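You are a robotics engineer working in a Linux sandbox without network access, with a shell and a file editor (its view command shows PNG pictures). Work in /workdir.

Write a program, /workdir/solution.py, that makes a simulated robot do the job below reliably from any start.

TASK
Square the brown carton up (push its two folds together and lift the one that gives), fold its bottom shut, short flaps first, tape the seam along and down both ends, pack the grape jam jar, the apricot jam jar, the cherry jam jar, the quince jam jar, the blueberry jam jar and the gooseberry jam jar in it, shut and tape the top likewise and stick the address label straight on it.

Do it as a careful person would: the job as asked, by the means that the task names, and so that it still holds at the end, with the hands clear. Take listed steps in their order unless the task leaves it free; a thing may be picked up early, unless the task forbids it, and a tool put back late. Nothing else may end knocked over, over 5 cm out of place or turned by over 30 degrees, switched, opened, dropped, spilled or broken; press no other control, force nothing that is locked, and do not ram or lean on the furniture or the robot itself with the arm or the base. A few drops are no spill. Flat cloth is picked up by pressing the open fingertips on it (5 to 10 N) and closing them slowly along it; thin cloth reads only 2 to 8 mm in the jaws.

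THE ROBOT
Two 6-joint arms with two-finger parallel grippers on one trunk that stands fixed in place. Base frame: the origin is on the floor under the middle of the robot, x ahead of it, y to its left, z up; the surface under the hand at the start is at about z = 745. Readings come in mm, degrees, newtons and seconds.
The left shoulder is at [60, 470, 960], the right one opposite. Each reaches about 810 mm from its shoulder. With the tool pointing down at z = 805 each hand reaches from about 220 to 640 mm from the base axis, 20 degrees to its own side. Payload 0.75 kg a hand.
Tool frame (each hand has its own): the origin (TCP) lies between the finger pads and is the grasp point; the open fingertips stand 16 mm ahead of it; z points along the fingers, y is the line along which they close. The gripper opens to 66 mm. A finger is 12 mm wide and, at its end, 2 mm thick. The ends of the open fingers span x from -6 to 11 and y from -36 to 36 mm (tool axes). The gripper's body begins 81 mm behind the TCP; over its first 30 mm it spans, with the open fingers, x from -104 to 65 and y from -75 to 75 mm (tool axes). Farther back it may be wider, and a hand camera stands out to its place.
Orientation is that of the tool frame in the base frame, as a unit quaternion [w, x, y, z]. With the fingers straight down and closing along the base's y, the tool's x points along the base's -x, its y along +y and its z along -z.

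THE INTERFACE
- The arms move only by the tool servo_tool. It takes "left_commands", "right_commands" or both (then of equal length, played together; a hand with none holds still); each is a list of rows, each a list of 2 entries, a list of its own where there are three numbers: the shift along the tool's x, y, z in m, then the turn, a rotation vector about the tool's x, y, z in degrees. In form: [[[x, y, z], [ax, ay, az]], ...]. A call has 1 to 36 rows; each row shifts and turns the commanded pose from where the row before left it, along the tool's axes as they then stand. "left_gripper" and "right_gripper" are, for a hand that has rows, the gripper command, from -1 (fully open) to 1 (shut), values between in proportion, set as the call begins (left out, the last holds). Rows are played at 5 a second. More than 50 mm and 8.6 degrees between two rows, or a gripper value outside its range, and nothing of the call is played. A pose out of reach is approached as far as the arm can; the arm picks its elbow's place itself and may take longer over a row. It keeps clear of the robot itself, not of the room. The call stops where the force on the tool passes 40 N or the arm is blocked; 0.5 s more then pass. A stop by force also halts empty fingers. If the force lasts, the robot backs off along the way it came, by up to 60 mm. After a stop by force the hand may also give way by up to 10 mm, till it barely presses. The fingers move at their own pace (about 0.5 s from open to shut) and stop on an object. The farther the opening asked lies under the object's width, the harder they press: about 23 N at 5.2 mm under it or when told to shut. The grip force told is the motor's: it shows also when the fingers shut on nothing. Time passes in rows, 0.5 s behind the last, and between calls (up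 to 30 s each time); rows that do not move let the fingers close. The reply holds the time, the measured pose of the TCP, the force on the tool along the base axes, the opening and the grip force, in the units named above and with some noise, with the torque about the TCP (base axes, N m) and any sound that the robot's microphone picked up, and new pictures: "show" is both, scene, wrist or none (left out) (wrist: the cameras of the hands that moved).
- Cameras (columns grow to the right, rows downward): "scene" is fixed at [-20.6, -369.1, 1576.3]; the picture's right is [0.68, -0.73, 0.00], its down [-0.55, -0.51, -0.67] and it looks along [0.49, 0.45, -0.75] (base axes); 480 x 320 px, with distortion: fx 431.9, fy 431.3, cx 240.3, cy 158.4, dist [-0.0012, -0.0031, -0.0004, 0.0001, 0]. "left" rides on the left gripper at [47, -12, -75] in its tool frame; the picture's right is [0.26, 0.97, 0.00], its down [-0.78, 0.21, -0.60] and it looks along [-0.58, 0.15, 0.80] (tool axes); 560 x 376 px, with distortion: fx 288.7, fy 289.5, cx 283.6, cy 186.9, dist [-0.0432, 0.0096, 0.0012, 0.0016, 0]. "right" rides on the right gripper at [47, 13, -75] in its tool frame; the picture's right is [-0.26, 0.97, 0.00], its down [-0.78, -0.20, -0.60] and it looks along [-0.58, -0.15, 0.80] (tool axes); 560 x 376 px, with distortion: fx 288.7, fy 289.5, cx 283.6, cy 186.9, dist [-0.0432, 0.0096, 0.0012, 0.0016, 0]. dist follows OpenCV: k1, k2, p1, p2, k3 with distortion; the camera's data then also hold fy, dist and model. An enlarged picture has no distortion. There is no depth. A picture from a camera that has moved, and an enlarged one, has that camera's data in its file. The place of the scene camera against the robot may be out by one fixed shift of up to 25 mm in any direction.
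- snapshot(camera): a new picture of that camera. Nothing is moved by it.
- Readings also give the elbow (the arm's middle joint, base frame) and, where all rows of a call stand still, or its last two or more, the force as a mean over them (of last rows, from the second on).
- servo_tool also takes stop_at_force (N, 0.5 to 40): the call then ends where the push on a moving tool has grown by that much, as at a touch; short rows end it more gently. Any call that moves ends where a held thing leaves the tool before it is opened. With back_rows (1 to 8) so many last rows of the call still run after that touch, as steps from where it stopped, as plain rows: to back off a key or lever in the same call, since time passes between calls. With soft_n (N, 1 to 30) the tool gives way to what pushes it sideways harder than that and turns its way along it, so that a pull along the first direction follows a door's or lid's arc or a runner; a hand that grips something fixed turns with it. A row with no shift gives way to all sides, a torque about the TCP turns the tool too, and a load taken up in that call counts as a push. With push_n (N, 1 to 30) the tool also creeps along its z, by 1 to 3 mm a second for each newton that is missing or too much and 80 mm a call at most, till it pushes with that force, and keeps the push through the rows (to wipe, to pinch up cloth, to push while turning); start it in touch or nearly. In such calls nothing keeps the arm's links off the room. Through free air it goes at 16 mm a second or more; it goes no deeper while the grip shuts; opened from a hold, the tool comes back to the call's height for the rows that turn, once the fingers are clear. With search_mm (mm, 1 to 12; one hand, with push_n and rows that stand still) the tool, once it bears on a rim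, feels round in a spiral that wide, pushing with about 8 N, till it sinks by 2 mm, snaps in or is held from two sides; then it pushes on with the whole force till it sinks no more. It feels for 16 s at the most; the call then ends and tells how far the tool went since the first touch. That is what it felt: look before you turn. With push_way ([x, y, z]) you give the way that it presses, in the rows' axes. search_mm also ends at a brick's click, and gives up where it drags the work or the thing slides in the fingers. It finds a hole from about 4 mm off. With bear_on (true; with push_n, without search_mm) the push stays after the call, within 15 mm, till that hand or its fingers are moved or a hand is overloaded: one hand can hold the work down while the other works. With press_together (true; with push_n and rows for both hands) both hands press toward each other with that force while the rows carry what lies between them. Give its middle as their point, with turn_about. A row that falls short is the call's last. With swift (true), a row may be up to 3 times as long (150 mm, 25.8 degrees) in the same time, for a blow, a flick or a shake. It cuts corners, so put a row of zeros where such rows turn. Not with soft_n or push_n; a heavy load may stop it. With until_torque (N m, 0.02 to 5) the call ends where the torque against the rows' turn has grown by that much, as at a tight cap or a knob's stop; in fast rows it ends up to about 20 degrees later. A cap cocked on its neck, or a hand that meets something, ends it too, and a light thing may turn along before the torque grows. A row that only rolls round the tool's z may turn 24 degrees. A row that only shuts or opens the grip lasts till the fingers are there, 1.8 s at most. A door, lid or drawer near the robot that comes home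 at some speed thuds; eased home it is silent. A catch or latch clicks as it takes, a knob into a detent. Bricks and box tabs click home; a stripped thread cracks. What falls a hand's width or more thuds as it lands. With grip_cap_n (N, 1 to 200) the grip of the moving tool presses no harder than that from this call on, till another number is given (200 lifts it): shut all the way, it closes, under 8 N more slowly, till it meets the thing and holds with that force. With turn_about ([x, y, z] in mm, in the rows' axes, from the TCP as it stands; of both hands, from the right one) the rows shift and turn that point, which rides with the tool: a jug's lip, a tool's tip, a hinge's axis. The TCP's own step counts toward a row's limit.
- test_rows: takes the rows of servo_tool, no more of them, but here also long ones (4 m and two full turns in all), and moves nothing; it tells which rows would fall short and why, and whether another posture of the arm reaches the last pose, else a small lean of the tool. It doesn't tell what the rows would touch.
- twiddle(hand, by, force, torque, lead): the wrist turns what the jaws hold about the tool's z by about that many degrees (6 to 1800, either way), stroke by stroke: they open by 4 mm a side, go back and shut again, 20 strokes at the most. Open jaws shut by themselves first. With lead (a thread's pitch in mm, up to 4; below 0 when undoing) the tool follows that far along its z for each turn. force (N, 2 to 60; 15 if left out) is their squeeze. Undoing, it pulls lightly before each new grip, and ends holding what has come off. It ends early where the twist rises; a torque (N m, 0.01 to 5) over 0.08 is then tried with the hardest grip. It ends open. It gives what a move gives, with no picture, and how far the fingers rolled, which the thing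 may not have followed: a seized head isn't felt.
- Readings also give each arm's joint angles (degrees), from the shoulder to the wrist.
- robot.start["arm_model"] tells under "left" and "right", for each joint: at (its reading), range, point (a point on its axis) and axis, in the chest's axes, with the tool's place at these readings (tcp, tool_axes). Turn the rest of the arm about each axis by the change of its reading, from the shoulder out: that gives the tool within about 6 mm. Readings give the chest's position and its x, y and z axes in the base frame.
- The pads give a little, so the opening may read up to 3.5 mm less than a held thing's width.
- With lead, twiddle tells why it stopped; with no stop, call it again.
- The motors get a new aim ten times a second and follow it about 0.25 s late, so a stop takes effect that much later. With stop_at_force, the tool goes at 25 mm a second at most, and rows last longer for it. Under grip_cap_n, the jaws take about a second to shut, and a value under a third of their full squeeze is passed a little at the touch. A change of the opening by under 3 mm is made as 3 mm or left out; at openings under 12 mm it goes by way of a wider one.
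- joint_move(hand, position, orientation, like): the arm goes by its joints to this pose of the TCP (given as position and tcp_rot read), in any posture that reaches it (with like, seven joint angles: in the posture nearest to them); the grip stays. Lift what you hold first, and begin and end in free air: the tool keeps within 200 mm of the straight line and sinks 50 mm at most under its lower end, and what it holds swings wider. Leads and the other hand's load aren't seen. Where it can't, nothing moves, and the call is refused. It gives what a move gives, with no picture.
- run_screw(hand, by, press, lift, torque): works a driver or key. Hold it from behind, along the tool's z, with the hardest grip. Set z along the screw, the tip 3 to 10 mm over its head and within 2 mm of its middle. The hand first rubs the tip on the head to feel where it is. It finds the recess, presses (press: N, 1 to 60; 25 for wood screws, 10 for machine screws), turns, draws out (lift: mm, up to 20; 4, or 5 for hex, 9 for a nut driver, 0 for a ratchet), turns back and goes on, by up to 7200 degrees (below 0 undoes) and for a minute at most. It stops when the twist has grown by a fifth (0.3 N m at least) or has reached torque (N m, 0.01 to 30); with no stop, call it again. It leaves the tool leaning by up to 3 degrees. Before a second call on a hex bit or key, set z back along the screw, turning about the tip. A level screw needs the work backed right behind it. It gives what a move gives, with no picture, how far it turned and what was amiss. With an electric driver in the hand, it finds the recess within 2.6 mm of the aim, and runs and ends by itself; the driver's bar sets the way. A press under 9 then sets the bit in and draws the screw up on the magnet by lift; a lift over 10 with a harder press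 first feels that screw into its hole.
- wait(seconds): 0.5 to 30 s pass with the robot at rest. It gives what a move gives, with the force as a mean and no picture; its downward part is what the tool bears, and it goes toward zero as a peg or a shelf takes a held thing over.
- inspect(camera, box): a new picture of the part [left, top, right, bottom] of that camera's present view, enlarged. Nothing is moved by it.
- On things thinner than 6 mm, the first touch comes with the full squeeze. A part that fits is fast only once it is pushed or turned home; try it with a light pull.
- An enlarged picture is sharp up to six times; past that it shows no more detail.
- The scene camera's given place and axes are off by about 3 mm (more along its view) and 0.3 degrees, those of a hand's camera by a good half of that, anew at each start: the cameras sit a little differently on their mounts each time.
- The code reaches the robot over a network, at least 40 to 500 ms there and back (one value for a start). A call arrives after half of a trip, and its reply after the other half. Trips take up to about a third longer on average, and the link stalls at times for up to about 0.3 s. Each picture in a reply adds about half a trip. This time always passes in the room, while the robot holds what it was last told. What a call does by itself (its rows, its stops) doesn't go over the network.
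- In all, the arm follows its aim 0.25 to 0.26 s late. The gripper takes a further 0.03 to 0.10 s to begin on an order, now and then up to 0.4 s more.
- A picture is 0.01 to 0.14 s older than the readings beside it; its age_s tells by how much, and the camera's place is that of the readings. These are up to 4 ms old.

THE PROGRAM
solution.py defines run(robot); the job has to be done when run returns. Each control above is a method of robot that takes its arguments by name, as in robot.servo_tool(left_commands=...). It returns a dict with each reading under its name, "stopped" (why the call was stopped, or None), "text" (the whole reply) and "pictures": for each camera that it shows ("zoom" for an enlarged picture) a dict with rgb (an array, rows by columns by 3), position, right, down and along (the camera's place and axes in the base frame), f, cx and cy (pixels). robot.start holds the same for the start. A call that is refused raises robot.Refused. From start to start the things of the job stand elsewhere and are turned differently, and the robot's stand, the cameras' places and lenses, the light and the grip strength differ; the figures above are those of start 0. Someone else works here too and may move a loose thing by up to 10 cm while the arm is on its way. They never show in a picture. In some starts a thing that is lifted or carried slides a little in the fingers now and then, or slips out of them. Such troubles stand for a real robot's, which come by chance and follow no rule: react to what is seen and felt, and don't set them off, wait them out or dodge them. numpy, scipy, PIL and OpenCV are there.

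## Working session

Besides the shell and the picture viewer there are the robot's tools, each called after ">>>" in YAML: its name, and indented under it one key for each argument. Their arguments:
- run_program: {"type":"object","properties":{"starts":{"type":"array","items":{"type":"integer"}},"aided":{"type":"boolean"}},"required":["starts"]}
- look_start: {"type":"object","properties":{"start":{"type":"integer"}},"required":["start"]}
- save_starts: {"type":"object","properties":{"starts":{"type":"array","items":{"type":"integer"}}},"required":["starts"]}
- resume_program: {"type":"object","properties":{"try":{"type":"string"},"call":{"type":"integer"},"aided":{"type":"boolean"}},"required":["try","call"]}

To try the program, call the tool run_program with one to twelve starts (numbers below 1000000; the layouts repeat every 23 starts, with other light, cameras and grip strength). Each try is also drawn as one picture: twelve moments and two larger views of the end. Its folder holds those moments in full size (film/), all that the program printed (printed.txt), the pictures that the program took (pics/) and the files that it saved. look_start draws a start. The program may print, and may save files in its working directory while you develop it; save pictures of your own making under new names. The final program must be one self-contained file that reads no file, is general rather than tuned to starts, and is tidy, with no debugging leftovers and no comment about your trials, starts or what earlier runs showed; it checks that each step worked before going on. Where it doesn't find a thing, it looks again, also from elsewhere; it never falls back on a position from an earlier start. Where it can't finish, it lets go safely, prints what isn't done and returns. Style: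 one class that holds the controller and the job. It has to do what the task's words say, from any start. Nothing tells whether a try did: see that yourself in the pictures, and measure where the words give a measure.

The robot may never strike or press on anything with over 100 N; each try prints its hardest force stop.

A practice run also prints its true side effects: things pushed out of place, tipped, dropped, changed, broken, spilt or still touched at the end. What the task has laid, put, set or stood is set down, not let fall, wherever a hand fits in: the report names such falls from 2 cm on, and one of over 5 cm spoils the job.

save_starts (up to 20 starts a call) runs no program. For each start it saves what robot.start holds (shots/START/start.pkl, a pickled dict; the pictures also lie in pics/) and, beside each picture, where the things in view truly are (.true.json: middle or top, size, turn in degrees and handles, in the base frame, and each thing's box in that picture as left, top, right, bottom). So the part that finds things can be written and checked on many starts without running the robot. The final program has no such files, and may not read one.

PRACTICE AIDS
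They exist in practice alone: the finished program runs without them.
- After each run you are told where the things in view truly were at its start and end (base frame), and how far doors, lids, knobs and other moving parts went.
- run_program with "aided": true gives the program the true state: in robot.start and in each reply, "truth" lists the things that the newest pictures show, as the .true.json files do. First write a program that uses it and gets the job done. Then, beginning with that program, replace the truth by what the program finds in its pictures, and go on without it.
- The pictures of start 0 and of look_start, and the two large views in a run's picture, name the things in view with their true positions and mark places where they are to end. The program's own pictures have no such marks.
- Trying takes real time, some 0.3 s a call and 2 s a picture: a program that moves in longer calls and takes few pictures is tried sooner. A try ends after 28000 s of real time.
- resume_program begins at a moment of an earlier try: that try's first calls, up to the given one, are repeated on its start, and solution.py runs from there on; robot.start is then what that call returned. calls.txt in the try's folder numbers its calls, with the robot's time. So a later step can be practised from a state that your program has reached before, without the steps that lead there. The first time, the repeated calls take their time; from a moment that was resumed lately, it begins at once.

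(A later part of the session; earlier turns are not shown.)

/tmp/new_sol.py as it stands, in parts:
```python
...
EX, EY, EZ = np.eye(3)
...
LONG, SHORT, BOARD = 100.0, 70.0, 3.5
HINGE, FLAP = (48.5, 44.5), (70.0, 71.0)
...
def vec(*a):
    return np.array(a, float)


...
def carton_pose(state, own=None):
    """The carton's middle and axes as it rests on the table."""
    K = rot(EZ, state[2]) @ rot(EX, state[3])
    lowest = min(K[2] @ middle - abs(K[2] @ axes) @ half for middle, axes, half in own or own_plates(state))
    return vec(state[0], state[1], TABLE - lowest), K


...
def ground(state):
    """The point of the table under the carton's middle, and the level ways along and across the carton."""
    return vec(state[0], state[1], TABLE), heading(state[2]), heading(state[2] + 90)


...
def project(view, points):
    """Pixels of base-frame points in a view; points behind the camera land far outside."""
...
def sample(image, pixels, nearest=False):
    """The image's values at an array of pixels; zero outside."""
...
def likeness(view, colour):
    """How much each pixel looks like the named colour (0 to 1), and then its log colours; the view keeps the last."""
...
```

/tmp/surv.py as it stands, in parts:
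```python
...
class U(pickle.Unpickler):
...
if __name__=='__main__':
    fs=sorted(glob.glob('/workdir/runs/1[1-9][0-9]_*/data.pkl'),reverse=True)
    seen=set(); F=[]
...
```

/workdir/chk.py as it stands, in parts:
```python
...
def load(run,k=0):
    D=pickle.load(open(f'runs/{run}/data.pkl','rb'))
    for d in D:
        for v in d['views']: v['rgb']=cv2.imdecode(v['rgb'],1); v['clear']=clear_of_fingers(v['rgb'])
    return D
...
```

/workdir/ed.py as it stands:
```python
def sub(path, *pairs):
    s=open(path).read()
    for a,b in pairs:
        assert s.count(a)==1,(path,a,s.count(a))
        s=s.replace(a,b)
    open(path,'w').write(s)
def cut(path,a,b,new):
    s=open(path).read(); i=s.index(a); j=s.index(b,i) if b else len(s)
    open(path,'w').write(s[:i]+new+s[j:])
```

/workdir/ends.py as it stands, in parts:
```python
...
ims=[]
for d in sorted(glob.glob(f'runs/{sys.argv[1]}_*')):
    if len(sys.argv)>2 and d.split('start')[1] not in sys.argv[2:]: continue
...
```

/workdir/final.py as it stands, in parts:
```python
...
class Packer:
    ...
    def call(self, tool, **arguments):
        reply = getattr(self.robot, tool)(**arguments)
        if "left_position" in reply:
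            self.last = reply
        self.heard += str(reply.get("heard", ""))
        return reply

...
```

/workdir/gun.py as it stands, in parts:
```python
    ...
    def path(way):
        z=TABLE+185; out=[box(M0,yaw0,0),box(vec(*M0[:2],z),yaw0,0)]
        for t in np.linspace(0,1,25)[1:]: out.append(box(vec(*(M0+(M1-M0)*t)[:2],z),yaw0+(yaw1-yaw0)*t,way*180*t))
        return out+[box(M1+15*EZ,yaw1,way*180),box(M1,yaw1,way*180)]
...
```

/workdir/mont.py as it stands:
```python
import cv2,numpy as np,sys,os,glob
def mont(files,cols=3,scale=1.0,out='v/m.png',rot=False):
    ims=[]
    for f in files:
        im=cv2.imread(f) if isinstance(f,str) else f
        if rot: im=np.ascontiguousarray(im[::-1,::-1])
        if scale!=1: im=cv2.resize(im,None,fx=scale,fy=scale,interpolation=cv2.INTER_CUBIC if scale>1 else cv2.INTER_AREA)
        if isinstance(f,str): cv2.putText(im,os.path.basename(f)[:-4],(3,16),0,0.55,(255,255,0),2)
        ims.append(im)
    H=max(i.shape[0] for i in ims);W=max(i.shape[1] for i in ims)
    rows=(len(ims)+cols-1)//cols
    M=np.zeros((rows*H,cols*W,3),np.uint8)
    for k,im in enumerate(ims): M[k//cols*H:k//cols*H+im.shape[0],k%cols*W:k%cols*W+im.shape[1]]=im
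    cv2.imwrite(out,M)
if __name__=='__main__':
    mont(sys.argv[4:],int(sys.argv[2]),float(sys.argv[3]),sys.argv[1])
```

```bash
cd /workdir && sed -n 1,335p p5_job.py
```

```text
    # ------------------------------------------------------------------ setting the carton up

    def site(self, points, x, y, enough=40):
        """How good the best place near this one is, where the points that belong to it keep clear of everything, and it."""
        places = [(x + dx, y + dy) for dx in range(-10, 21, 5) for dy in range(-120, 36, 5)]
        return max((min(gaps(points(place), self.fixed()).min(), enough) - 0.2 * np.linalg.norm(place - vec(x, y)), place)
                   for place in places)

    def at_work(self, state):
        """The carton upright where both hands have room to work on it, and the right arm can run the gun along it."""
        def placed(place):
            return changed(state, place, WORK_YAW + place[1] / 10, 0)

        def points(place):
            return np.r_[outline(placed(place)), skin([block((-135, -32, 0), (140, 32, 60), *carton_pose(placed(place)))])]

        return placed(self.site(points, 335, 10, 14)[1])

    def opening(self, state):
        """The side from which a hand hooks the flat in this state, its poses and the pinning hand's, and how well they suit."""
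        def planned(side):
            hooks, pins = HANDS[::side]
            hook, hook_room = self.choose(hooks, partial(hooking, side), product((-35, -15), (45, 55, 65)),
                                          [(state, 0, 10), (state, 0), (state, 40), (state, 90)])
            if min(hook_room, room) < -10:
                return side, None, None, min(hook_room, room) - 20
            options = product((-80, -95), (47, 41, 36), (0, -10, 10, -20, 20, -30, 30), (1, -1))
            pin, pin_room = self.choose(pins, partial(pinning, side, state), options,
                                        [(134, 30), (131, 0), (104, 0)], self.fixed() + [rising], 0, 7)
            return side, hook, pin, min(room, hook_room + 4, pin_room)

        room = 2 * gaps(outline(state), self.fixed()).min()
        rising = block((-170, -110, 70), (170, 110, 140), ground(state)[0], rot(EZ, state[2]))
        return max(map(planned, (1, -1)), key=lambda found: found[-1])

    def lay_out(self):
        """Slide the flat to where both hands can work on it, its folds near and far."""
        def score(state):
            value = self.opening(state)[-1]
            return min(value, self.standing_up(opened(state), upright)[1]) if value > -15 else value

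        def as_goal(state):
            value = score(state)
            if value > -15:
                for hand in HANDS:
                    value = min(value, 6 + best(ALONGS, partial(self.room_to_squeeze, state, hand, 90), 4)[1])
            return value

        upright = self.standing(opened(self.box)[4])
        places = [changed(self.box, vec(x, y) + 170 * heading(yaw)[:2], yaw)
                  for x, y, yaw in product((198, 212), range(-95, 96, 10), range(-15, 16, 5))]
        places.sort(key=lambda state: abs(abs(state[1]) - 55) + 3 * abs(state[2] - 4 * np.sign(state[1]))
                    + abs(state[0] - 368) + 0.3 * abs(state[1] - self.box[1]))
        goal, value = best(places, as_goal, enough=7)
        for slides in range(7):
            self.note("GOAL", goal[:3], round(value))
            room = score(self.box) if abs(wrap(self.box[2])) < 20 else -99
            if room > min(3, value - 3) - 1.5 * slides:
                return
            if not self.slide(goal):
                if room > -8:
                    return
                places = [state for state in places if abs(state - goal).max() > 12]
                goal, value = best(places, as_goal, enough=7)
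        raise RuntimeError("the flat carton won't slide into place")

    def room_to_squeeze(self, state, hand, facing, along):
        return best((-1, 1), lambda roll: self.suits(hand, [squeezing(hand, facing, along, roll, state, 6)])[0])[1]

    def way_to_slide(self, goal):
        """Search for a way to slide the flat to the goal; gives the first grip on it and the states that it passes."""
        start, cell = self.box, vec(14, 14, 8)
        target = np.round(np.r_[goal[:2] - start[:2], wrap(goal[2] - start[2])] / cell)
        grips = [(facing, left, right) for facing in (0, 90, 180, 270) for left in ALONGS
                 for right in (left, left - 34, left + 34) if max(abs(left), abs(right)) < (136 if facing % 180 else 75)]

        def state(node):
            return goal if all(node == target) else start + np.r_[cell * node, np.zeros(10)]

        @cache
        def free(node):
            return gaps(outline(state(node)), self.fixed()).min()

        @cache
        def fits(node, hand, facing, along):
            return self.room_to_squeeze(state(node), hand, facing, along)

        def room(node, grip):
            if free(node) < min(3, free((0, 0, 0)), free(tuple(target))) or sin(state(node)[2] + grip[0]) < 0.1:
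                return -99
            return min(max(free(node), 0), *[fits(node, hand, grip[0], along) for hand, along in zip(HANDS, grip[1:])])

        queue, seen = [(0, 0, (((0, 0, 0), grip),)) for grip in grips], set()
        while queue and len(seen) < 30000:
            _, cost, way = heappop(queue)
            node, grip = way[-1]
            if way[-1] in seen or seen.add(way[-1]) or room(node, grip) < -4:
                continue
            if all(node == target):
                leg = [state(node) for node, _ in takewhile(lambda part: part[1] == way[0][1], way)]
                self.note("WAY", len(seen), round(cost), [(state(n)[:3].round().tolist(), g) for (n, g), (_, h) in zip(way, way[1:] + ((0, 0),)) if g != h])
                return way[0][1], leg[1:] or leg
            cost += max(0, 8 - room(node, grip)) / 3 + abs(grip[1] - grip[2]) / 200
            moves = [(tuple(a + b for a, b in zip(node, by)), grip, np.linalg.norm(by))
                     for by in product((-1, 0, 1), repeat=3)]
            for near, other, length in moves + [(node, other, 6) for other in grips if node != (0, 0, 0)]:
                heappush(queue, (cost + length + 3 * np.linalg.norm(near - target), cost + length, (*way, (near, other))))
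        return None, []

    def slide(self, goal):
        """Squeeze the flat between both hands, and slide it as far toward the goal as one grip allows, if any does."""
        start, (grip, path) = self.box, self.way_to_slide(goal)
        for count in range(len(path), 0, -1):
            path = path[:count]
            found = [self.choose(hand, partial(squeezing, hand, grip[0], along), [(-1,), (1,)],
                                 [(state, 6) for state in (start, *path)]) for hand, along in zip(HANDS, grip[1:])]
            if min(value for _, value in found) > -6:
                break
        else:
            return False
        hands = {hand: maker for hand, (maker, _) in zip(HANDS, found)}
        self.go_both(hands, [(start, 10, 40), (path[-1],)])
        self.confirm()
        self.move_both(hands, (start, 9, 12), (start, 9), grip=66, step=8)
        self.move_both(hands, (start, -2), step=2, pushes=inward(start[2] + grip[0] + 180, 7))
        self.move_both(hands, *[(state, -2) for state in path], step=8, pushes=inward(path[-1][2] + grip[0] + 180, 7))
        self.move_both(hands, (path[-1], 8), step=3, pushes=inward(0, 0))
        self.move_both(hands, (path[-1], 15, 50))
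        self.find_carton(path[-1], start)
        return True

    def open_up(self):
        """Pin the flat's lower side down, push the far fold against the pin and lift it."""
        self.lay_out()
        flat, (_, u, v) = self.box, ground(self.box)
        side, hooking_at, pin = self.opening(flat)[:3]
        (hooks, pins), pull, hook = HANDS[::side], unit(u + 0.28 * side * v), partial(hooking_at, flat)
        self.note("PIN", side, pin.args[2:])
        self.go(pins, pin(134, 30), pin(104, 0))
        self.go(hooks, moved(hook(0, 10), 40 * EZ), hook(90))
        self.confirm()
        self.move(pins, pin(131, 8), grip=0)
        self.move(pins, pin(131, -7), step=2)
        level = self.lag(pins)[2] - 7
        self.note("table", round(level, 1))
        self.move(pins, pin(133, level + 5.5), pin(124, level + 5.5), step=2)
        self.settle(pins, 1)
        self.move(pins, pin(114, level + 5.5), pin(111, level + 3), pin(108, level - 1), step=2)
        self.note("landed", round(self.lag(pins)[2] - 1, 1))
        self.move(pins, pin(108, level + 2), push=-10 * EZ)
        hook = partial(hooking_at, self.confirm(hooks))
        self.move(hooks, moved(hook(0, 10), 12 * EZ), hook(0, 10), step=4, grip=66)
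        self.move(hooks, hook(0), step=3, push=-4 * pull)
        self.move(hooks, hook(6), hook(12), step=4)
        self.note_state()
        self.move(pins, pin(104, level + 2), step=3, push=4 * side * v - 10 * EZ)
        self.play({hand: [self.aim(hand)] * 3 for hand in HANDS}, pushes={pins: 5 * pull - 25 * EZ, hooks: -10 * pull})
        self.move(hooks, hook(18, 0, 136), hook(25, 0, 136), step=4)
        self.note_state()
        self.move(hooks, *[hook(angle, 3, 130) for angle in range(30, 91, 5)], step=12)
        self.note_state()
        self.move(hooks, *[hook(angle, 3, 130) for angle in range(85, 34, -5)], hook(35, 25), step=15, push=0 * EZ)
        self.move(pins, pin(104, level + 10), pin(134, 30), push=0 * EZ)
        self.find_carton(opened(flat), flat)
        if self.box[4] < 25:
            raise RuntimeError("the carton stays flat")

    def standing(self, skew):
        """The tube upright with its folds left and right, where it has room to swing as it lands and to be squeezed."""
        def sited(line):
            tube, *squeezed = [carton(0, 0, line - diagonal(angle)[1], 0, angle) for angle in (skew, 90, 135)]
            points = outline(*squeezed, *[changed(tube, swing * ground(tube)[2][:2]) for swing in (-35, 0, 35)])
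            value, place = self.site(lambda place: points + vec(*place, 0), 345, 40, 30)
            return value - 0.3 * abs(line - 90), changed(tube, place)

        return max(map(sited, (90, 80, 100, 72)), key=lambda found: found[0])[1]

    def standing_up(self, lying, upright, any_way=False):
        """A hand, its poses that stand the lying tube up and the state that they end in, and how well they suit."""
        def way(hand, about, spot, pitch, roll):
            end = changed(upright, yaw=lying[2] + wrap(upright[2] + about - lying[2]))
            return hand, carrying(lying, end, 90, 2, *spot, pitch, roll, 26), end

        options = product(["right"], [0], ((-65, 0), (-65, -15), (-77, -15), (-68, -28)), (25, 35), (1, -1))
        if any_way:
            spots = product((-65, -77, -45), (0, -15, 15, -28, 30, 45))
            options = product(HANDS[::-1], (0, 180), spots, (25, 35, 48), (1, -1))
        option, value = best(options, lambda option: self.suits(*way(*option)[:2])[0])
        return way(*option), value

    def pinch(self, hand):
        if not 0.8 < self.grip(hand, 0) < 9:
            raise RuntimeError("the jaws missed the flap")

    def carry(self, hand, poses, end):
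        """Take the carton by a flap and set it down in another state."""
        self.go(hand, *poses)
        self.confirm()
        self.move(hand, poses[1], step=15, grip=66)
        self.pinch(hand)
        self.way_back[hand] = partial(self.retrace, hand, poses[1:-2])
        self.move(hand, *poses[2:-3])
        self.note_state()
        self.release(hand)
        self.move(hand, poses[-3], step=3)
        self.shift(hand, max(0, self.lag(hand)[2] - 5) * EZ)
        self.note_state()
        self.grip(hand, 30)
        self.note_state()
        self.move(hand, *poses[-2:], step=12)
        self.note_state()
        self.find_carton(end, self.box)

    def turn_to(self, place, yaw):
        """Lift the upright carton a little by a long flap, and set it down at this place and yaw, or halfway there."""
        start = self.box
        turns = sorted((wrap(yaw - start[2]), wrap(yaw + 180 - start[2])), key=abs)
        options = [(hand, changed(start, place, start[2] + share * turn), 35, flap, along, lean, 0, roll)
                   for share in (1, 0.5) for turn in turns if abs(turn) < 125 for lean in (0, 15, -15)
                   for along in (0, -40, 40) for hand in HANDS for flap in (2, 0) for roll in (1, -1)]
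        (hand, *option), value = best(options, lambda o: self.suits(o[0], carrying(start, *o[1:]))[0], 6)
        self.note("TURN", hand, option[0][:3], option[1:], round(value))
        if value < -10:
            raise RuntimeError("no hand has room to turn the carton")
        self.carry(hand, carrying(start, *option), option[0])

    def square_up(self):
        """Squeeze the two folds toward each other, farther each time, until the tube springs back square.

        Half-open jaws centre the folds. A sharp fold would wedge in them and be pinched flat, so it is pushed with
        narrow jaws whose grip is capped.
        """
        def room(hand):
            poses = [cradling(hand, self.box, *key) for key in ((self.box[4], 70), (self.box[4],), (150,))]
            return self.suits(hand, poses)[0]

        farthest = 142
        for _ in range(8):
            tube, skew = self.box, self.box[4]
            if skew > 85:
                return
            if abs(fold_line(tube) - 90) > 25 or min(map(room, HANDS)) < -5:
                upright = self.standing(skew)
                self.turn_to(upright[:2], upright[2])
                continue
            hands = {hand: partial(cradling, hand, tube) for hand in HANDS}
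            width, end, cap = (26, farthest, UNCAPPED) if skew > 61 else (np.interp(skew, (28, 52), (7, 14)), 108, 4)
            self.go_both(hands, [(skew, 70), (skew,), (150,)])
            self.confirm()
            self.move_both(hands, (skew, 10), grip=60, step=15)
            self.move_both(hands, (skew, 7), grip=26)
            self.move_both(hands, (skew, 7, width), step=5)
            self.move_both(hands, (skew, 7, width), grip=width, grip_cap_n=cap)
            self.move_both(hands, (skew, 3, width), (skew, 0, width),
                           *[(angle, -4, width) for angle in np.linspace(skew, end, 12)], step=10)
            self.note_state()
            self.call("wait", seconds=6)
            self.move_both(hands, *[(angle, 0, width) for angle in np.linspace(end, skew, 8)], (skew, 30),
                           step=10, grip=26, grip_cap_n=UNCAPPED)
            sprung = 70 if end < farthest else 90
            self.find_carton(changed(tube, yaw=tube[2] + diagonal(skew)[1] - diagonal(sprung)[1], skew=sprung), tube)
            farthest += 5 * (skew > 61)
        raise RuntimeError("the carton won't stay square")

    def shove(self, place, yaw):
        """Slide the upright carton between both hands to this place and yaw, or part of the way.

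        The loose tube is caged by two corners; once an end is shut, the carton is clasped by its end walls.
        """
        self.upright()
        start, way = self.box, np.r_[place - self.box[:2], wrap(yaw - self.box[2]), np.zeros(10)]
        maker, turns, options, force = caging, (0, -90, 90), (55, 45, 65), 0
        if is_shut(start) or is_shut(start, lower=True):
            maker, turns, options, force = clasping, (0, -20, 20, -40, 40), (1, -1), 7

        def keys(share):
            states = [start + part * way for part in np.linspace(0, share, 5)]
            return [(start, 35, 40), (start, 8), *zip(states), (states[-1], 5), (states[-1], 35, 40)]

        def planned(share, turn):
            return {hand: self.choose(hand, partial(maker, hand, turn), zip(options), keys(share)) for hand in HANDS}

        option, value = best(product((1, 0.5, 0.25), turns), lambda o: min(found[1] for found in planned(*o).values()), 3)
        self.note("SHOVE", way[:3], maker.__name__, option, round(value))
        if value < -8:
            raise RuntimeError("the hands have no room round the carton")
        hands, path = {hand: found[0] for hand, found in planned(*option).items()}, keys(option[0])
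        self.go_both(hands, path)
        self.confirm()
        for leg, step, push in ((path[1:2], 12, 0), (path[2:3], 2, force), (path[3:-2], 5, force),
                                (path[-2:-1], 1, 0), (path[-1:], 12, 0)):
            self.move_both(hands, *leg, step=step, grip=66, pushes=inward(leg[-1][0][2], push))
            self.note_state()
        self.find_carton(path[-1][0], start)

    def centre(self, loaded=False, slack=1.7):
        """Bring the upright carton to where both hands and the tape gun have room."""
        for _ in range(3):
            goal, light = self.at_work(self.box), not loaded and max(self.box[5], self.box[7]) < 15
            off = max(np.linalg.norm(self.box[:2] - goal[:2]) / 11, abs(wrap(2 * (self.box[2] - goal[2]))) / 4)
            if off < slack:
                return
            (self.turn_to if light else self.shove)(goal[:2], goal[2])

    def set_up(self):
        """From whatever state the flat carton has got to, make it a square tube that stands on its flaps."""
        if self.box[4] < 25:
            self.open_up()
        if self.box[3] > 45:
            upright = self.standing(self.box[4])
            way, value = self.standing_up(self.box, upright)
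            if value < -3:
                way, value = self.standing_up(self.box, upright, any_way=True)
            self.note("STAND", way[0], way[2][:3], round(value))
            if value < -10:
                raise RuntimeError("no hand reaches the lying tube's flap")
            self.carry(*way)
        if self.box[3] > 45:
            raise RuntimeError("the carton doesn't stand")
        self.square_up()
        self.centre(slack=1)

    # ------------------------------------------------------------------ flaps

    def upright(self):
        """The upright carton's middle, and the ways along it (away from the robot) and across it."""
        if abs(wrap(self.box[2] - WORK_YAW)) > 90:
            self.box = np.r_[self.box[:2], wrap(self.box[2] + 180), self.box[3:5],
                             np.roll(self.box[5:].reshape(2, 4), 2, 1).ravel()]
        return carton_pose(self.box)[0], *ground(self.box)[1:]

    def roll_flap(self, flap, farthest, rest):
        """Take a flap in the jaws, roll it to an angle and let it go at another; unlike a push, that shifts nothing."""
        self.upright()
```

```bash
cd /workdir && cat > tapes.py <<'EOF'
"""tape close-ups of a clean run: tapes.py RUN [starts]"""
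import sys,glob,json,cv2,numpy as np
from mont import mont
ims=[]
for d in sorted(glob.glob(f'runs/{sys.argv[1]}_*')):
    if len(sys.argv)>2 and d.split('start')[1] not in sys.argv[2:]: continue
    got=[]
    for f in sorted(glob.glob(d+'/pics/*.json'),key=lambda f:int(f.split('/')[-1].split('_')[0])):
        if 'scene' in f: continue
        c=json.load(open(f)); p,a=np.array(c['position']),np.array(c['along']); t=(845-p[2])/a[2]; P=p+t*a
        dep=np.degrees(np.arcsin(-a[2])); yaw=np.degrees(np.arctan2(a[1],a[0])); left='left' in f
        if 200<t<320 and 38<dep<62 and np.linalg.norm(P[:2]-((270,60) if left else (395,-40)))<90 and int(f.split('/')[-1].split('_')[0])>60: got.append((f,c,left))
    pairs=[(g,h) for g,h in zip(got,got[1:]) if g[2] and not h[2]]
    print(d,[(g[0].split('/')[-1][:3],h[0].split('/')[-1][:3]) for g,h in pairs])
    for f,c,left in [x for pr in (pairs[:1]+pairs[-1:] if len(pairs)<3 else pairs[-2:]) for x in pr]:
        X=np.array([335,10,825])-c['position']; x,y,z=X@c['right'],X@c['down'],X@c['along']; u,v=int(c['cx']+c['f']*x/z),int(c['cy']+c['f']*y/z)
        im=cv2.copyMakeBorder(cv2.imread(f[:-5]+'.png'),300,300,300,300,0)[v+300-105:v+300+105,u+300-125:u+300+125][::-1,::-1].copy()
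        im=cv2.resize(im,None,fx=.8,fy=.8,interpolation=cv2.INTER_AREA); cv2.putText(im,d.split('start')[1]+' '+f.split('/')[-1][:5],(3,14),0,0.45,(255,255,0),2); ims.append(im)
mont(ims,8,1,'v/m.png')
EOF
python3 tapes.py 154
```

```text
runs/154_start299 []
runs/154_start300 []
runs/154_start305 [('581', '582')]
runs/154_start306 []
runs/154_start309 [('356', '357')]
runs/154_start311 []
runs/154_start312 [('356', '357')]
runs/154_start313 [('489', '490')]
runs/154_start316 [('356', '357')]
runs/154_start318 [('733', '736')]
runs/154_start319 []
runs/154_start321 []
```

View /workdir/v/m.png

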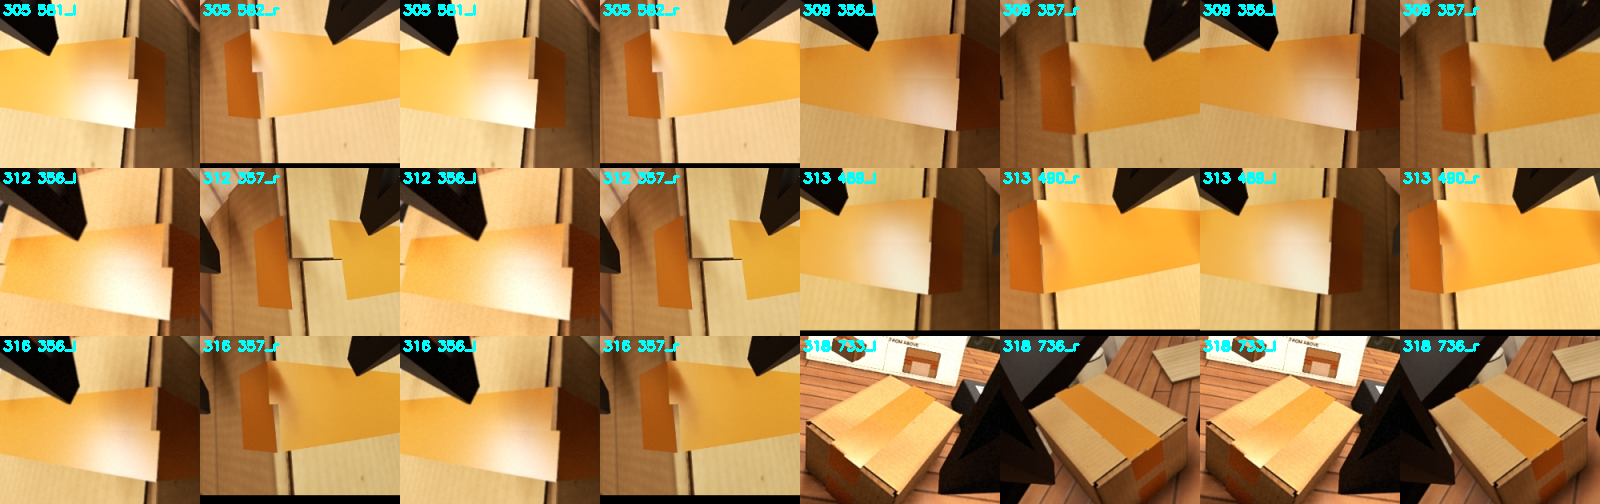

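```bash
cd /workdir && python3 - <<'EOF'
from ed import sub
sub('tapes.py',("""        if 200<t<320 and 38<dep<62 and np.linalg.norm(P[:2]-((270,60) if left else (395,-40)))<90 and int""",
"""        E=np.array((270,58,845) if left else (399,-37,845))-p; r=np.linalg.norm(E); el=np.degrees(np.arcsin(-E[2]/r))
        if 205<r<320 and 37<el<63 and a@E/r>.85 and int"""),
("pairs=[(g,h) for g,h in zip(got,got[1:]) if g[2] and not h[2]]","num=lambda g:int(g[0].split('/')[-1].split('_')[0]); pairs=[(g,h) for g,h in zip(got,got[1:]) if g[2] and not h[2] and 2<num(h)-num(g)<9]"))
EOF
python3 tapes.py 154
```

```text
runs/154_start299 [('689', '693')]
runs/154_start300 [('768', '771')]
runs/154_start305 [('962', '965')]
runs/154_start306 [('706', '709')]
runs/154_start309 [('720', '723')]
runs/154_start311 [('730', '733')]
runs/154_start312 [('710', '713')]
runs/154_start313 [('834', '837')]
runs/154_start316 [('751', '754')]
runs/154_start318 [('733', '736')]
runs/154_start319 [('747', '750')]
runs/154_start321 [('718', '721')]
```

View /workdir/v/m.png

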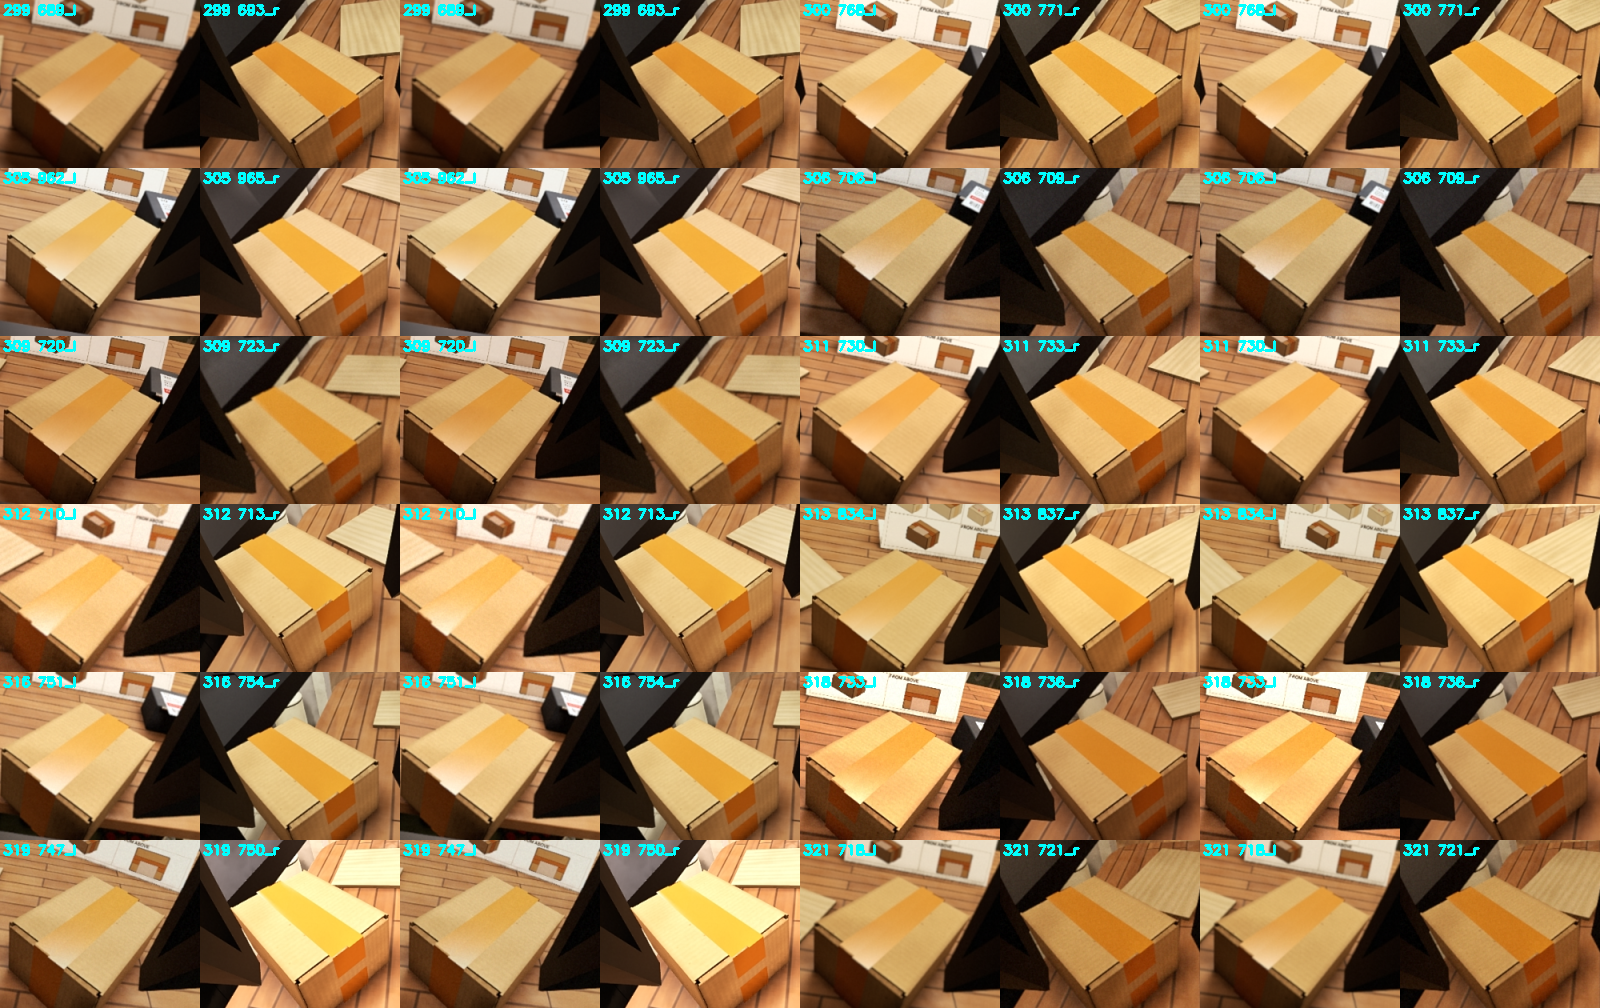

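```bash
cd /workdir && cat > tapes.py <<'EOF'
"""tape close-ups of a clean run (last bottom pair, last top pair): tapes.py RUN [starts]"""
import sys,glob,json,cv2,numpy as np
from mont import mont
ims=[]; num=lambda f:int(f.split('/')[-1].split('_')[0]); few=2<len(sys.argv)<6
for d in sorted(glob.glob(f'runs/{sys.argv[1]}_*')):
    if len(sys.argv)>2 and d.split('start')[1] not in sys.argv[2:]: continue
    o=[]
    for top in (912,845):
        got=[]
        for f in sorted(glob.glob(d+'/pics/*.json'),key=num):
            if 'scene' in f: continue
            c=json.load(open(f)); p,a=np.array(c['position']),np.array(c['along']); left='left' in f
            E=np.array((270,58,top) if left else (399,-37,top))-p; r=np.linalg.norm(E); el=np.degrees(np.arcsin(-E[2]/r))
            if 205<r<320 and 37<el<63 and a@E/r>.85 and num(f)>60: got.append((f,c,left))
        pairs=[(g,h) for g,h in zip(got,got[1:]) if g[2] and not h[2] and 2<num(h[0])-num(g[0])<9]
        if top==912: pairs=[p for p in pairs if num(p[0][0])<num(max(glob.glob(d+'/pics/*.json'),key=num))-150]
        o.append([(num(g[0]),num(h[0])) for g,h in pairs])
        for f,c,left in pairs[-1] if pairs else ():
            X=np.array([335,10,top-25])-c['position']; x,y,z=X@c['right'],X@c['down'],X@c['along']; u,v=int(c['cx']+c['f']*x/z),int(c['cy']+c['f']*y/z)
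            im=cv2.copyMakeBorder(cv2.imread(f[:-5]+'.png'),300,300,300,300,0)[v+300-125:v+300+85,u+300-125:u+300+125][::-1,::-1].copy()
            k=1.6 if few else .8
            im=cv2.resize(im,None,fx=k,fy=k,interpolation=cv2.INTER_AREA if k<1 else cv2.INTER_CUBIC); cv2.putText(im,d.split('start')[1]+(' bottom' if top==912 else ' top'),(3,14),0,0.45,(255,255,0),2); ims.append(im)
    print(d,o)
mont(ims,4 if few else 8,1,'v/m.png')
EOF
python3 tapes.py 154
```

```text
runs/154_start299 [[(330, 333)], [(689, 693)]]
runs/154_start300 [[(350, 353)], [(768, 771)]]
runs/154_start305 [[(574, 577)], [(962, 965)]]
runs/154_start306 [[(362, 365)], [(706, 709)]]
runs/154_start309 [[(347, 350)], [(720, 723)]]
runs/154_start311 [[(369, 372)], [(730, 733)]]
runs/154_start312 [[(347, 350)], [(710, 713)]]
runs/154_start313 [[(378, 381), (482, 485)], [(834, 837)]]
runs/154_start316 [[(347, 350)], [(751, 754)]]
runs/154_start318 [[(370, 373)], [(733, 736)]]
runs/154_start319 [[(398, 401)], [(747, 750)]]
runs/154_start321 [[(369, 372)], [(718, 721)]]
```

View /workdir/v/m.png

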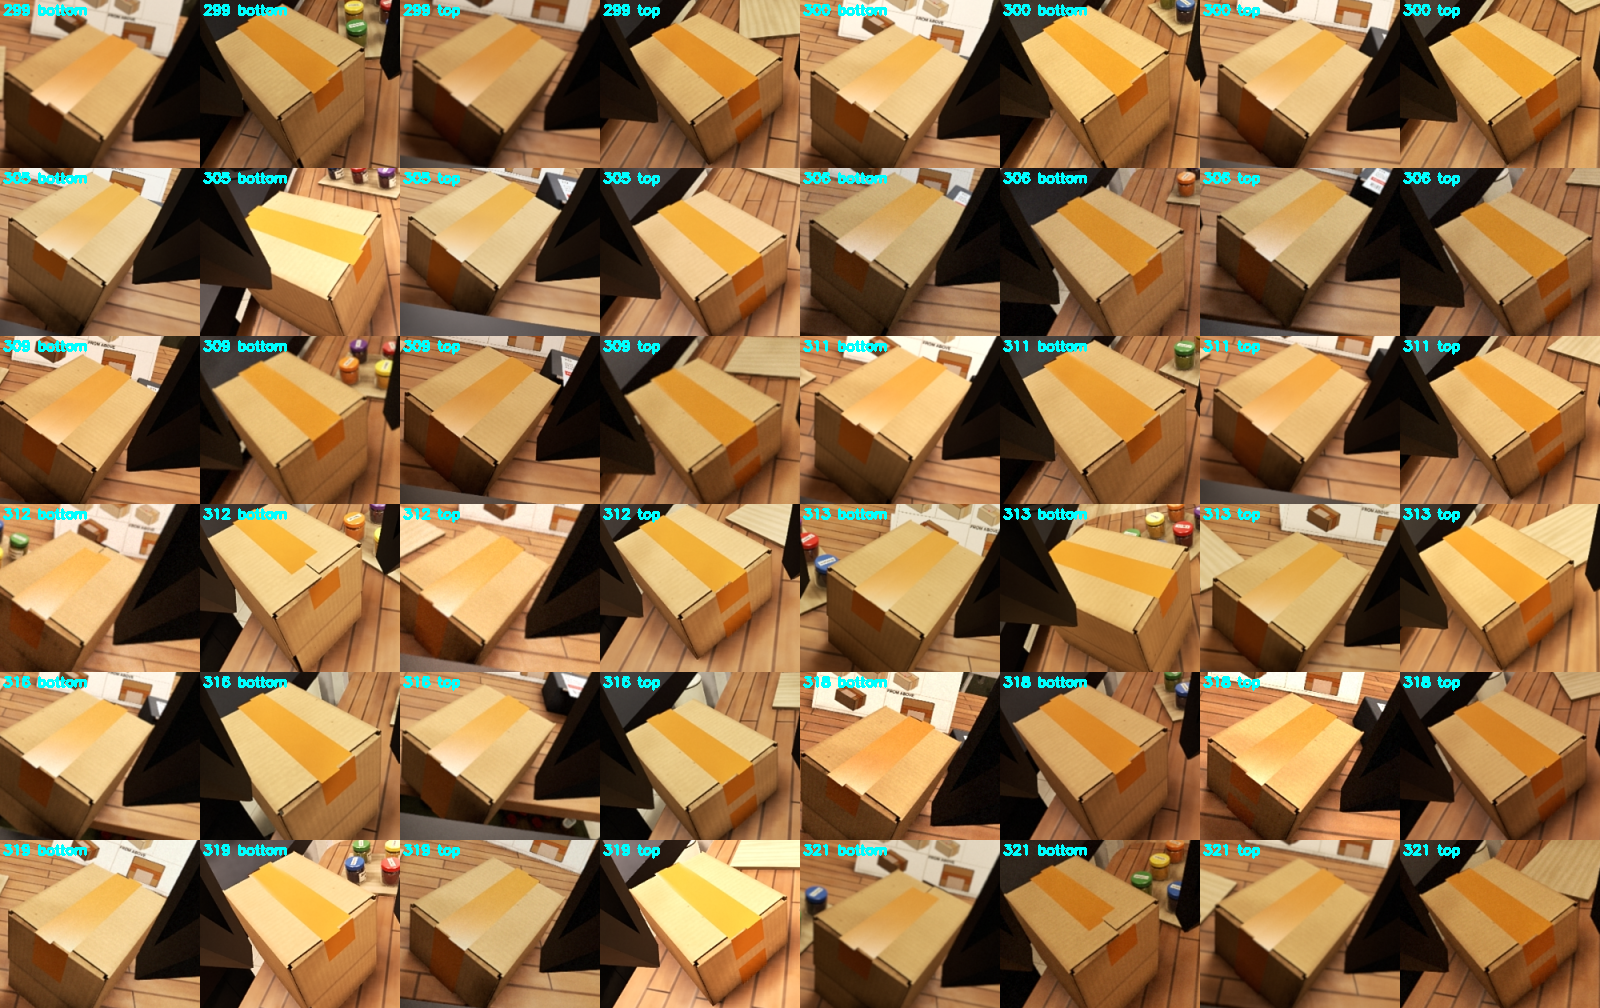

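```bash
cd /workdir && sed -n '/# -* tape$/,/def taped/p' p5_job.py
```

```text
    # ------------------------------------------------------------------ tape

    def holding_gun(self, place, axes, spot=np.zeros(3)):
        """The right hand's pose that has this spot of the gun at the place, and the gun's axes so."""
        point, R = seat_of(self.seat)
        return place + axes @ (point - spot), axes @ R

    def resting_gun(self, place, height=0, nose=0):
        """The pose that holds the gun at or above a place; with its nose up, the wrist keeps from going straight."""
        return self.holding_gun(vec(*place[:2], GUN_LEVEL + height), rot(EZ, place[2]) @ rot(EY, -nose))

    def taping(self, along, height, tilt, shift=0):
        """The pose that has the gun's roller so far along the seam from its middle, and so high above it.

        A steep gun leans a little aside, to keep the wrist from going straight.
        """
        (M, u, _), tilt = self.upright(), min(tilt, self.steepest)
        place = M + along * u + (HINGE[0] + BOARD / 2 + height) * EZ + shift
        axes = rot(u, np.interp(tilt, (-19, -13), (0, -4))) @ gun_axes(rot(EZ, self.swerve) @ u, tilt)
        return self.holding_gun(place, axes, ROLLER)

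    def plan_taping(self):
        """Turn the gun a little off the seam's line, or hold it less steep, if the arm can't get round otherwise."""
        def score(option):
            self.steepest, self.swerve = option
            return self.suits("right", [self.taping(*key) for key in TAPE_WAY], [])[0]

        option, value = best(product((-13, -15, -17, -19), sorted(range(-6, 7), key=abs)), score, 0)
        self.note("SWERVE", option, round(value))
        if value < -8:
            raise RuntimeError("the carton stands out of the tape gun's reach")
        self.steepest, self.swerve = option

    def take_gun(self):
        """Take the tape gun by its handle, and hold it ready beyond the carton's far end."""
        yaw = self.places["tape gun"][2]
        self.find("right", "tape gun", yaw, 80 * heading(yaw) - 30 * EZ, rises=(75, 66), distances=(320, 350))
        self.seat, place = GRASP, self.places["tape gun"]
        pose = self.resting_gun(place)
        self.go("right", ahead(backed(pose, 70)), pose)
        self.move("right", ahead(backed(pose, 35)), grip=56)
        self.confirm_thing("right", "tape gun")
        self.settle("right", 1.5)
        self.move("right", pose, step=10)
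        if not 14 < self.grip("right", 0) < 28:
            raise RuntimeError("the jaws missed the tape gun")
        self.things.pop("tape gun")
        self.gun_home = self.gun_home or tuple(place)
        self.way_back["right"] = self.put_gun
        self.bear_gun(SETTLED)
        self.shift("right", 30 * EZ, step=6)
        self.move("right", ahead(self.resting_gun(place, 70, 18)), step=12, turn=3)
        self.check_gun()
        self.go("right", *[self.taping(*key) for key in TAPE_WAY])
        self.check_gun()

    def bear_gun(self, seat):
        point, R = seat_of(seat)
        self.seat, self.load["right"] = seat, (GUN_MASS, (GUN_CENTRE - point) @ R, (skin(GUN, 30) - point) @ R)

    def see_gun(self):
        """See how the gun sits in the jaws now."""
        seat, support = fit_seat(self.view("right"))
        self.note_seat(seat, support)
        if borne_out(support) > 0.17:
            self.bear_gun(seat)

    def check_gun(self):
        self.see_gun()
        if abs(self.seat - GRASP).max() > 9:
            raise RuntimeError("the tape gun has slid in the jaws")
        self.plan_taping()

    def put_gun(self):
        """Lay the gun back where it was first taken, or as near as the arm gets with it as it sits in the jaws."""
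        def way(place):
            return [ahead(self.resting_gun(place, 70, 18)), self.resting_gun(place, 25), self.resting_gun(place)]

        def score(place):
            return min(self.suits("right", way(place), [])[0], gaps(skin(bulk("tape gun", place)), self.fixed()[1:]).min() - 12)

        self.see_gun()
        place, _ = best([self.gun_home + vec(on, 0, turn) for on in (0, 18, 32) for turn in (0, 12, -12)], score, -9)
        if np.linalg.norm((self.aim("right")[0] - way(place)[0][0])[:2]) > 20:
            self.go("right", *way(place))
            self.see_gun()
        _, above, pose = way(place)
        self.move("right", above)
        self.move("right", pose, step=4)
        self.release("right")
        self.put("tape gun", place)
        self.gun_home = None
        self.move("right", pose, pose, pose)
        self.grip("right", 56)
        self.draw_off("right")

    def run_tape(self, press):
        """Roll tape up the far wall, along the seam and down the near wall, and cut it there.

        On the far wall the gun stands steep, or its side plate would keep the roller off. On the near one it gives in
        the jaws, and the hand follows up.
        """
        (M, u, v), (point, R) = self.upright(), seat_of(self.seat)
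        spot, shift = (ROLLER - point) @ R, np.zeros(3)

        def roll(*keys, step=6, push=None, give=0):
            self.move("right", *[self.taping(*key, shift + give) for key in keys], step=step, turn=3, about=spot,
                      push=None if push is None else push[0] * u + push[1] * EZ)
            self.note_roller(M + 50.25 * EZ + shift, u)

        self.heard = ""
        for harder in range(3):
            roll((135, 25, -19), (130, -35, -18), step=15, push=(0, 0))
            roll((121, -35, -14), (116, -35, -13), step=3)
            wall = self.bear("right", -(7 + harder) * u, spot, 12 + 5 * harder)
            roll((116, -10, -13), step=4, give=wall)
            if "rip" in self.heard:
                break
            self.note("NO RIP")
            roll((130, -10, -18), push=(0, 0))
        else:
            roll((135, 50, -19))
            raise RuntimeError("the tape doesn't stick to the carton")
        shift += wall
        roll((116, 4, -16), (109, 16, -19), step=4, push=(-1, 0))
        for along in (92, 76, 60):
            roll((along + 3, 18, -19), (along, 12, -19), step=4, push=(0, 0))
            top = self.bear("right", -12 * EZ, spot)
            if top[2] > -9:
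                break
            self.note("BEHIND THE EDGE")
            roll((along + 8, 18, -19), step=4, push=(0, 0))
        shift += top
        roll((50, 12, -19), step=8)
        self.hold_aside(M, u, v)
        roll((-40, 12, -25), (-95, 12, -40), step=10)
        roll((-108, 12, -45), step=4, push=(-2, -8))
        roll((-122, 8, -48), (-126, -4, -51), step=4, push=(0, 0))
        roll((-122, -14, -55), (-116, -14, -55), step=2)
        shift += self.bear("right", 6 * u, spot, 6)
        give = np.zeros(3)
        for height in (-22, -31, -40):
            give += self.bear("right", press * u, spot, max(0, 18 - give @ u))
            self.note("  give", round(give @ u))
            roll((-116, height, -55), step=4, give=give)
        for farther in (0, 2, 4):
            roll((-115, -42 - farther, -48), (farther / 2 - 114, -42 - farther, farther - 36), push=(6, 0), give=give / 2)
            if "snap" in self.heard:
                break
            self.note("NO SNAP")
        roll((-126, -38, -36), push=(0, 0))
        roll((-136, -10, -36), (-140, 30, -30))
        self.note("heard", self.heard)
        self.shift("left", 60 * EZ, push=0 * EZ)
        roll((-100, 55, -28), (0, 55, -25), (135, 50, -19), step=20)

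    def hold_aside(self, M, u, v):
        """The left hand leaves the seam and holds the carton down beside it."""
        def pressing(roll, height):
            return tips_at(M + 52 * v - 15 * u + (HINGE[0] + 5 + height) * EZ, frame(slant(-v, 45), y=roll * u))

        side = self.plan("left", pressing, [(1,), (-1,)], [(50,), (0,)])
        self.move("left", *[moved(self.aim("left"), by) for by in (15 * EZ, 60 * EZ - 30 * u + 60 * v)],
                  step=12, push=0 * EZ)
        self.go("left", side(50), side(0))
        self.move("left", side(0), step=8)
        self.move("left", side(-1), side(-1), push=-25 * EZ)

    def taped(self):
```

```bash
cd /workdir && cat > /tmp/gap.py <<'EOF'
import sys,pickle,glob,os
sys.path[:0]=['/tmp','/workdir']
import numpy as np, cv2
from new_sol import *
from surv import U
out={}
for f in sorted(glob.glob('/workdir/runs/1[2-5][0-9]_*/data.pkl')):
    D=U(open(f,'rb')).load(); T=[d for d in D if d['kind']=='taped']
    log=open(f.replace('data.pkl','log.txt')).read().split('\n')
    for a,b in zip(T[::2],T[1::2]):
        rows=[]
        for d in (a,b):
            v=d['views'][0]; v['rgb']=cv2.imdecode(v['rgb'],1); box=d['box']; M=carton_pose(box)[0]; _,u,w=ground(box); top=M+(HINGE[0]+BOARD/2)*EZ
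            pts=top+np.arange(-108,109,4)[:,None]*u
            px=project(v,pts[:,None]+vec(-50,-42,42,50,-10,0,10)[:,None]*w); y=sample(likeness(v,'card'),px)[...,3]
            rows.append(np.median(y[:,4:],1)-np.median(y[:,:4],1)>0.15)
        s=''.join('.LR#'[int(l)+2*int(r)] for l,r in zip(*rows))
        # log lines of the last run_tape before this view
        k=max([i for i,l in enumerate(log) if l.startswith('.') and l[1:2].isdigit() and int(l[1:].split()[0])<a['n']])
        back=[l for l in log[max(0,k-130):k]]
        flags=[w for w in ('BEHIND','NO RIP','NO SNAP') for l in back if l.startswith(w)]
        print(f.split('/')[3].ljust(13),a['stage'][-6:],a['n'],s,flags)
EOF
python3 /tmp/gap.py > /tmp/gap.txt; wc -l /tmp/gap.txt; cat /tmp/gap.txt | awk '{s=$0; print}' | grep -vE "[#R]{3}[#RL.]{2} \[\]" | head -70
```

```text
95 /tmp/gap.txt
126_start184  ts top 658 #RRRRRRRRRRRRRRRRRRRR###############################L## []
126_start200  bottom 295 ##RRRRRRRRRRRRRRR#######............................L#R []
136_start269  bottom 313 ..............RRRRRRRRRRRRRRRRRRRRR....RRR............R []
136_start273  bottom 414 RRRRRRRRRRRRRRRR####################################### ['NO RIP', 'NO RIP']
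136_start273  ts top 754 #RRRRRRRRRRRRRRR######################################R ['NO SNAP', 'NO SNAP', 'NO SNAP']
140_start280  bottom 342 ##RRRRR............................................LLL# []
140_start285  bottom 333 .......LLL..L..............................R.RRR....... []
140_start291  bottom 424 ##RRRRRR############################################### ['NO RIP', 'NO RIP', 'NO RIP']
```

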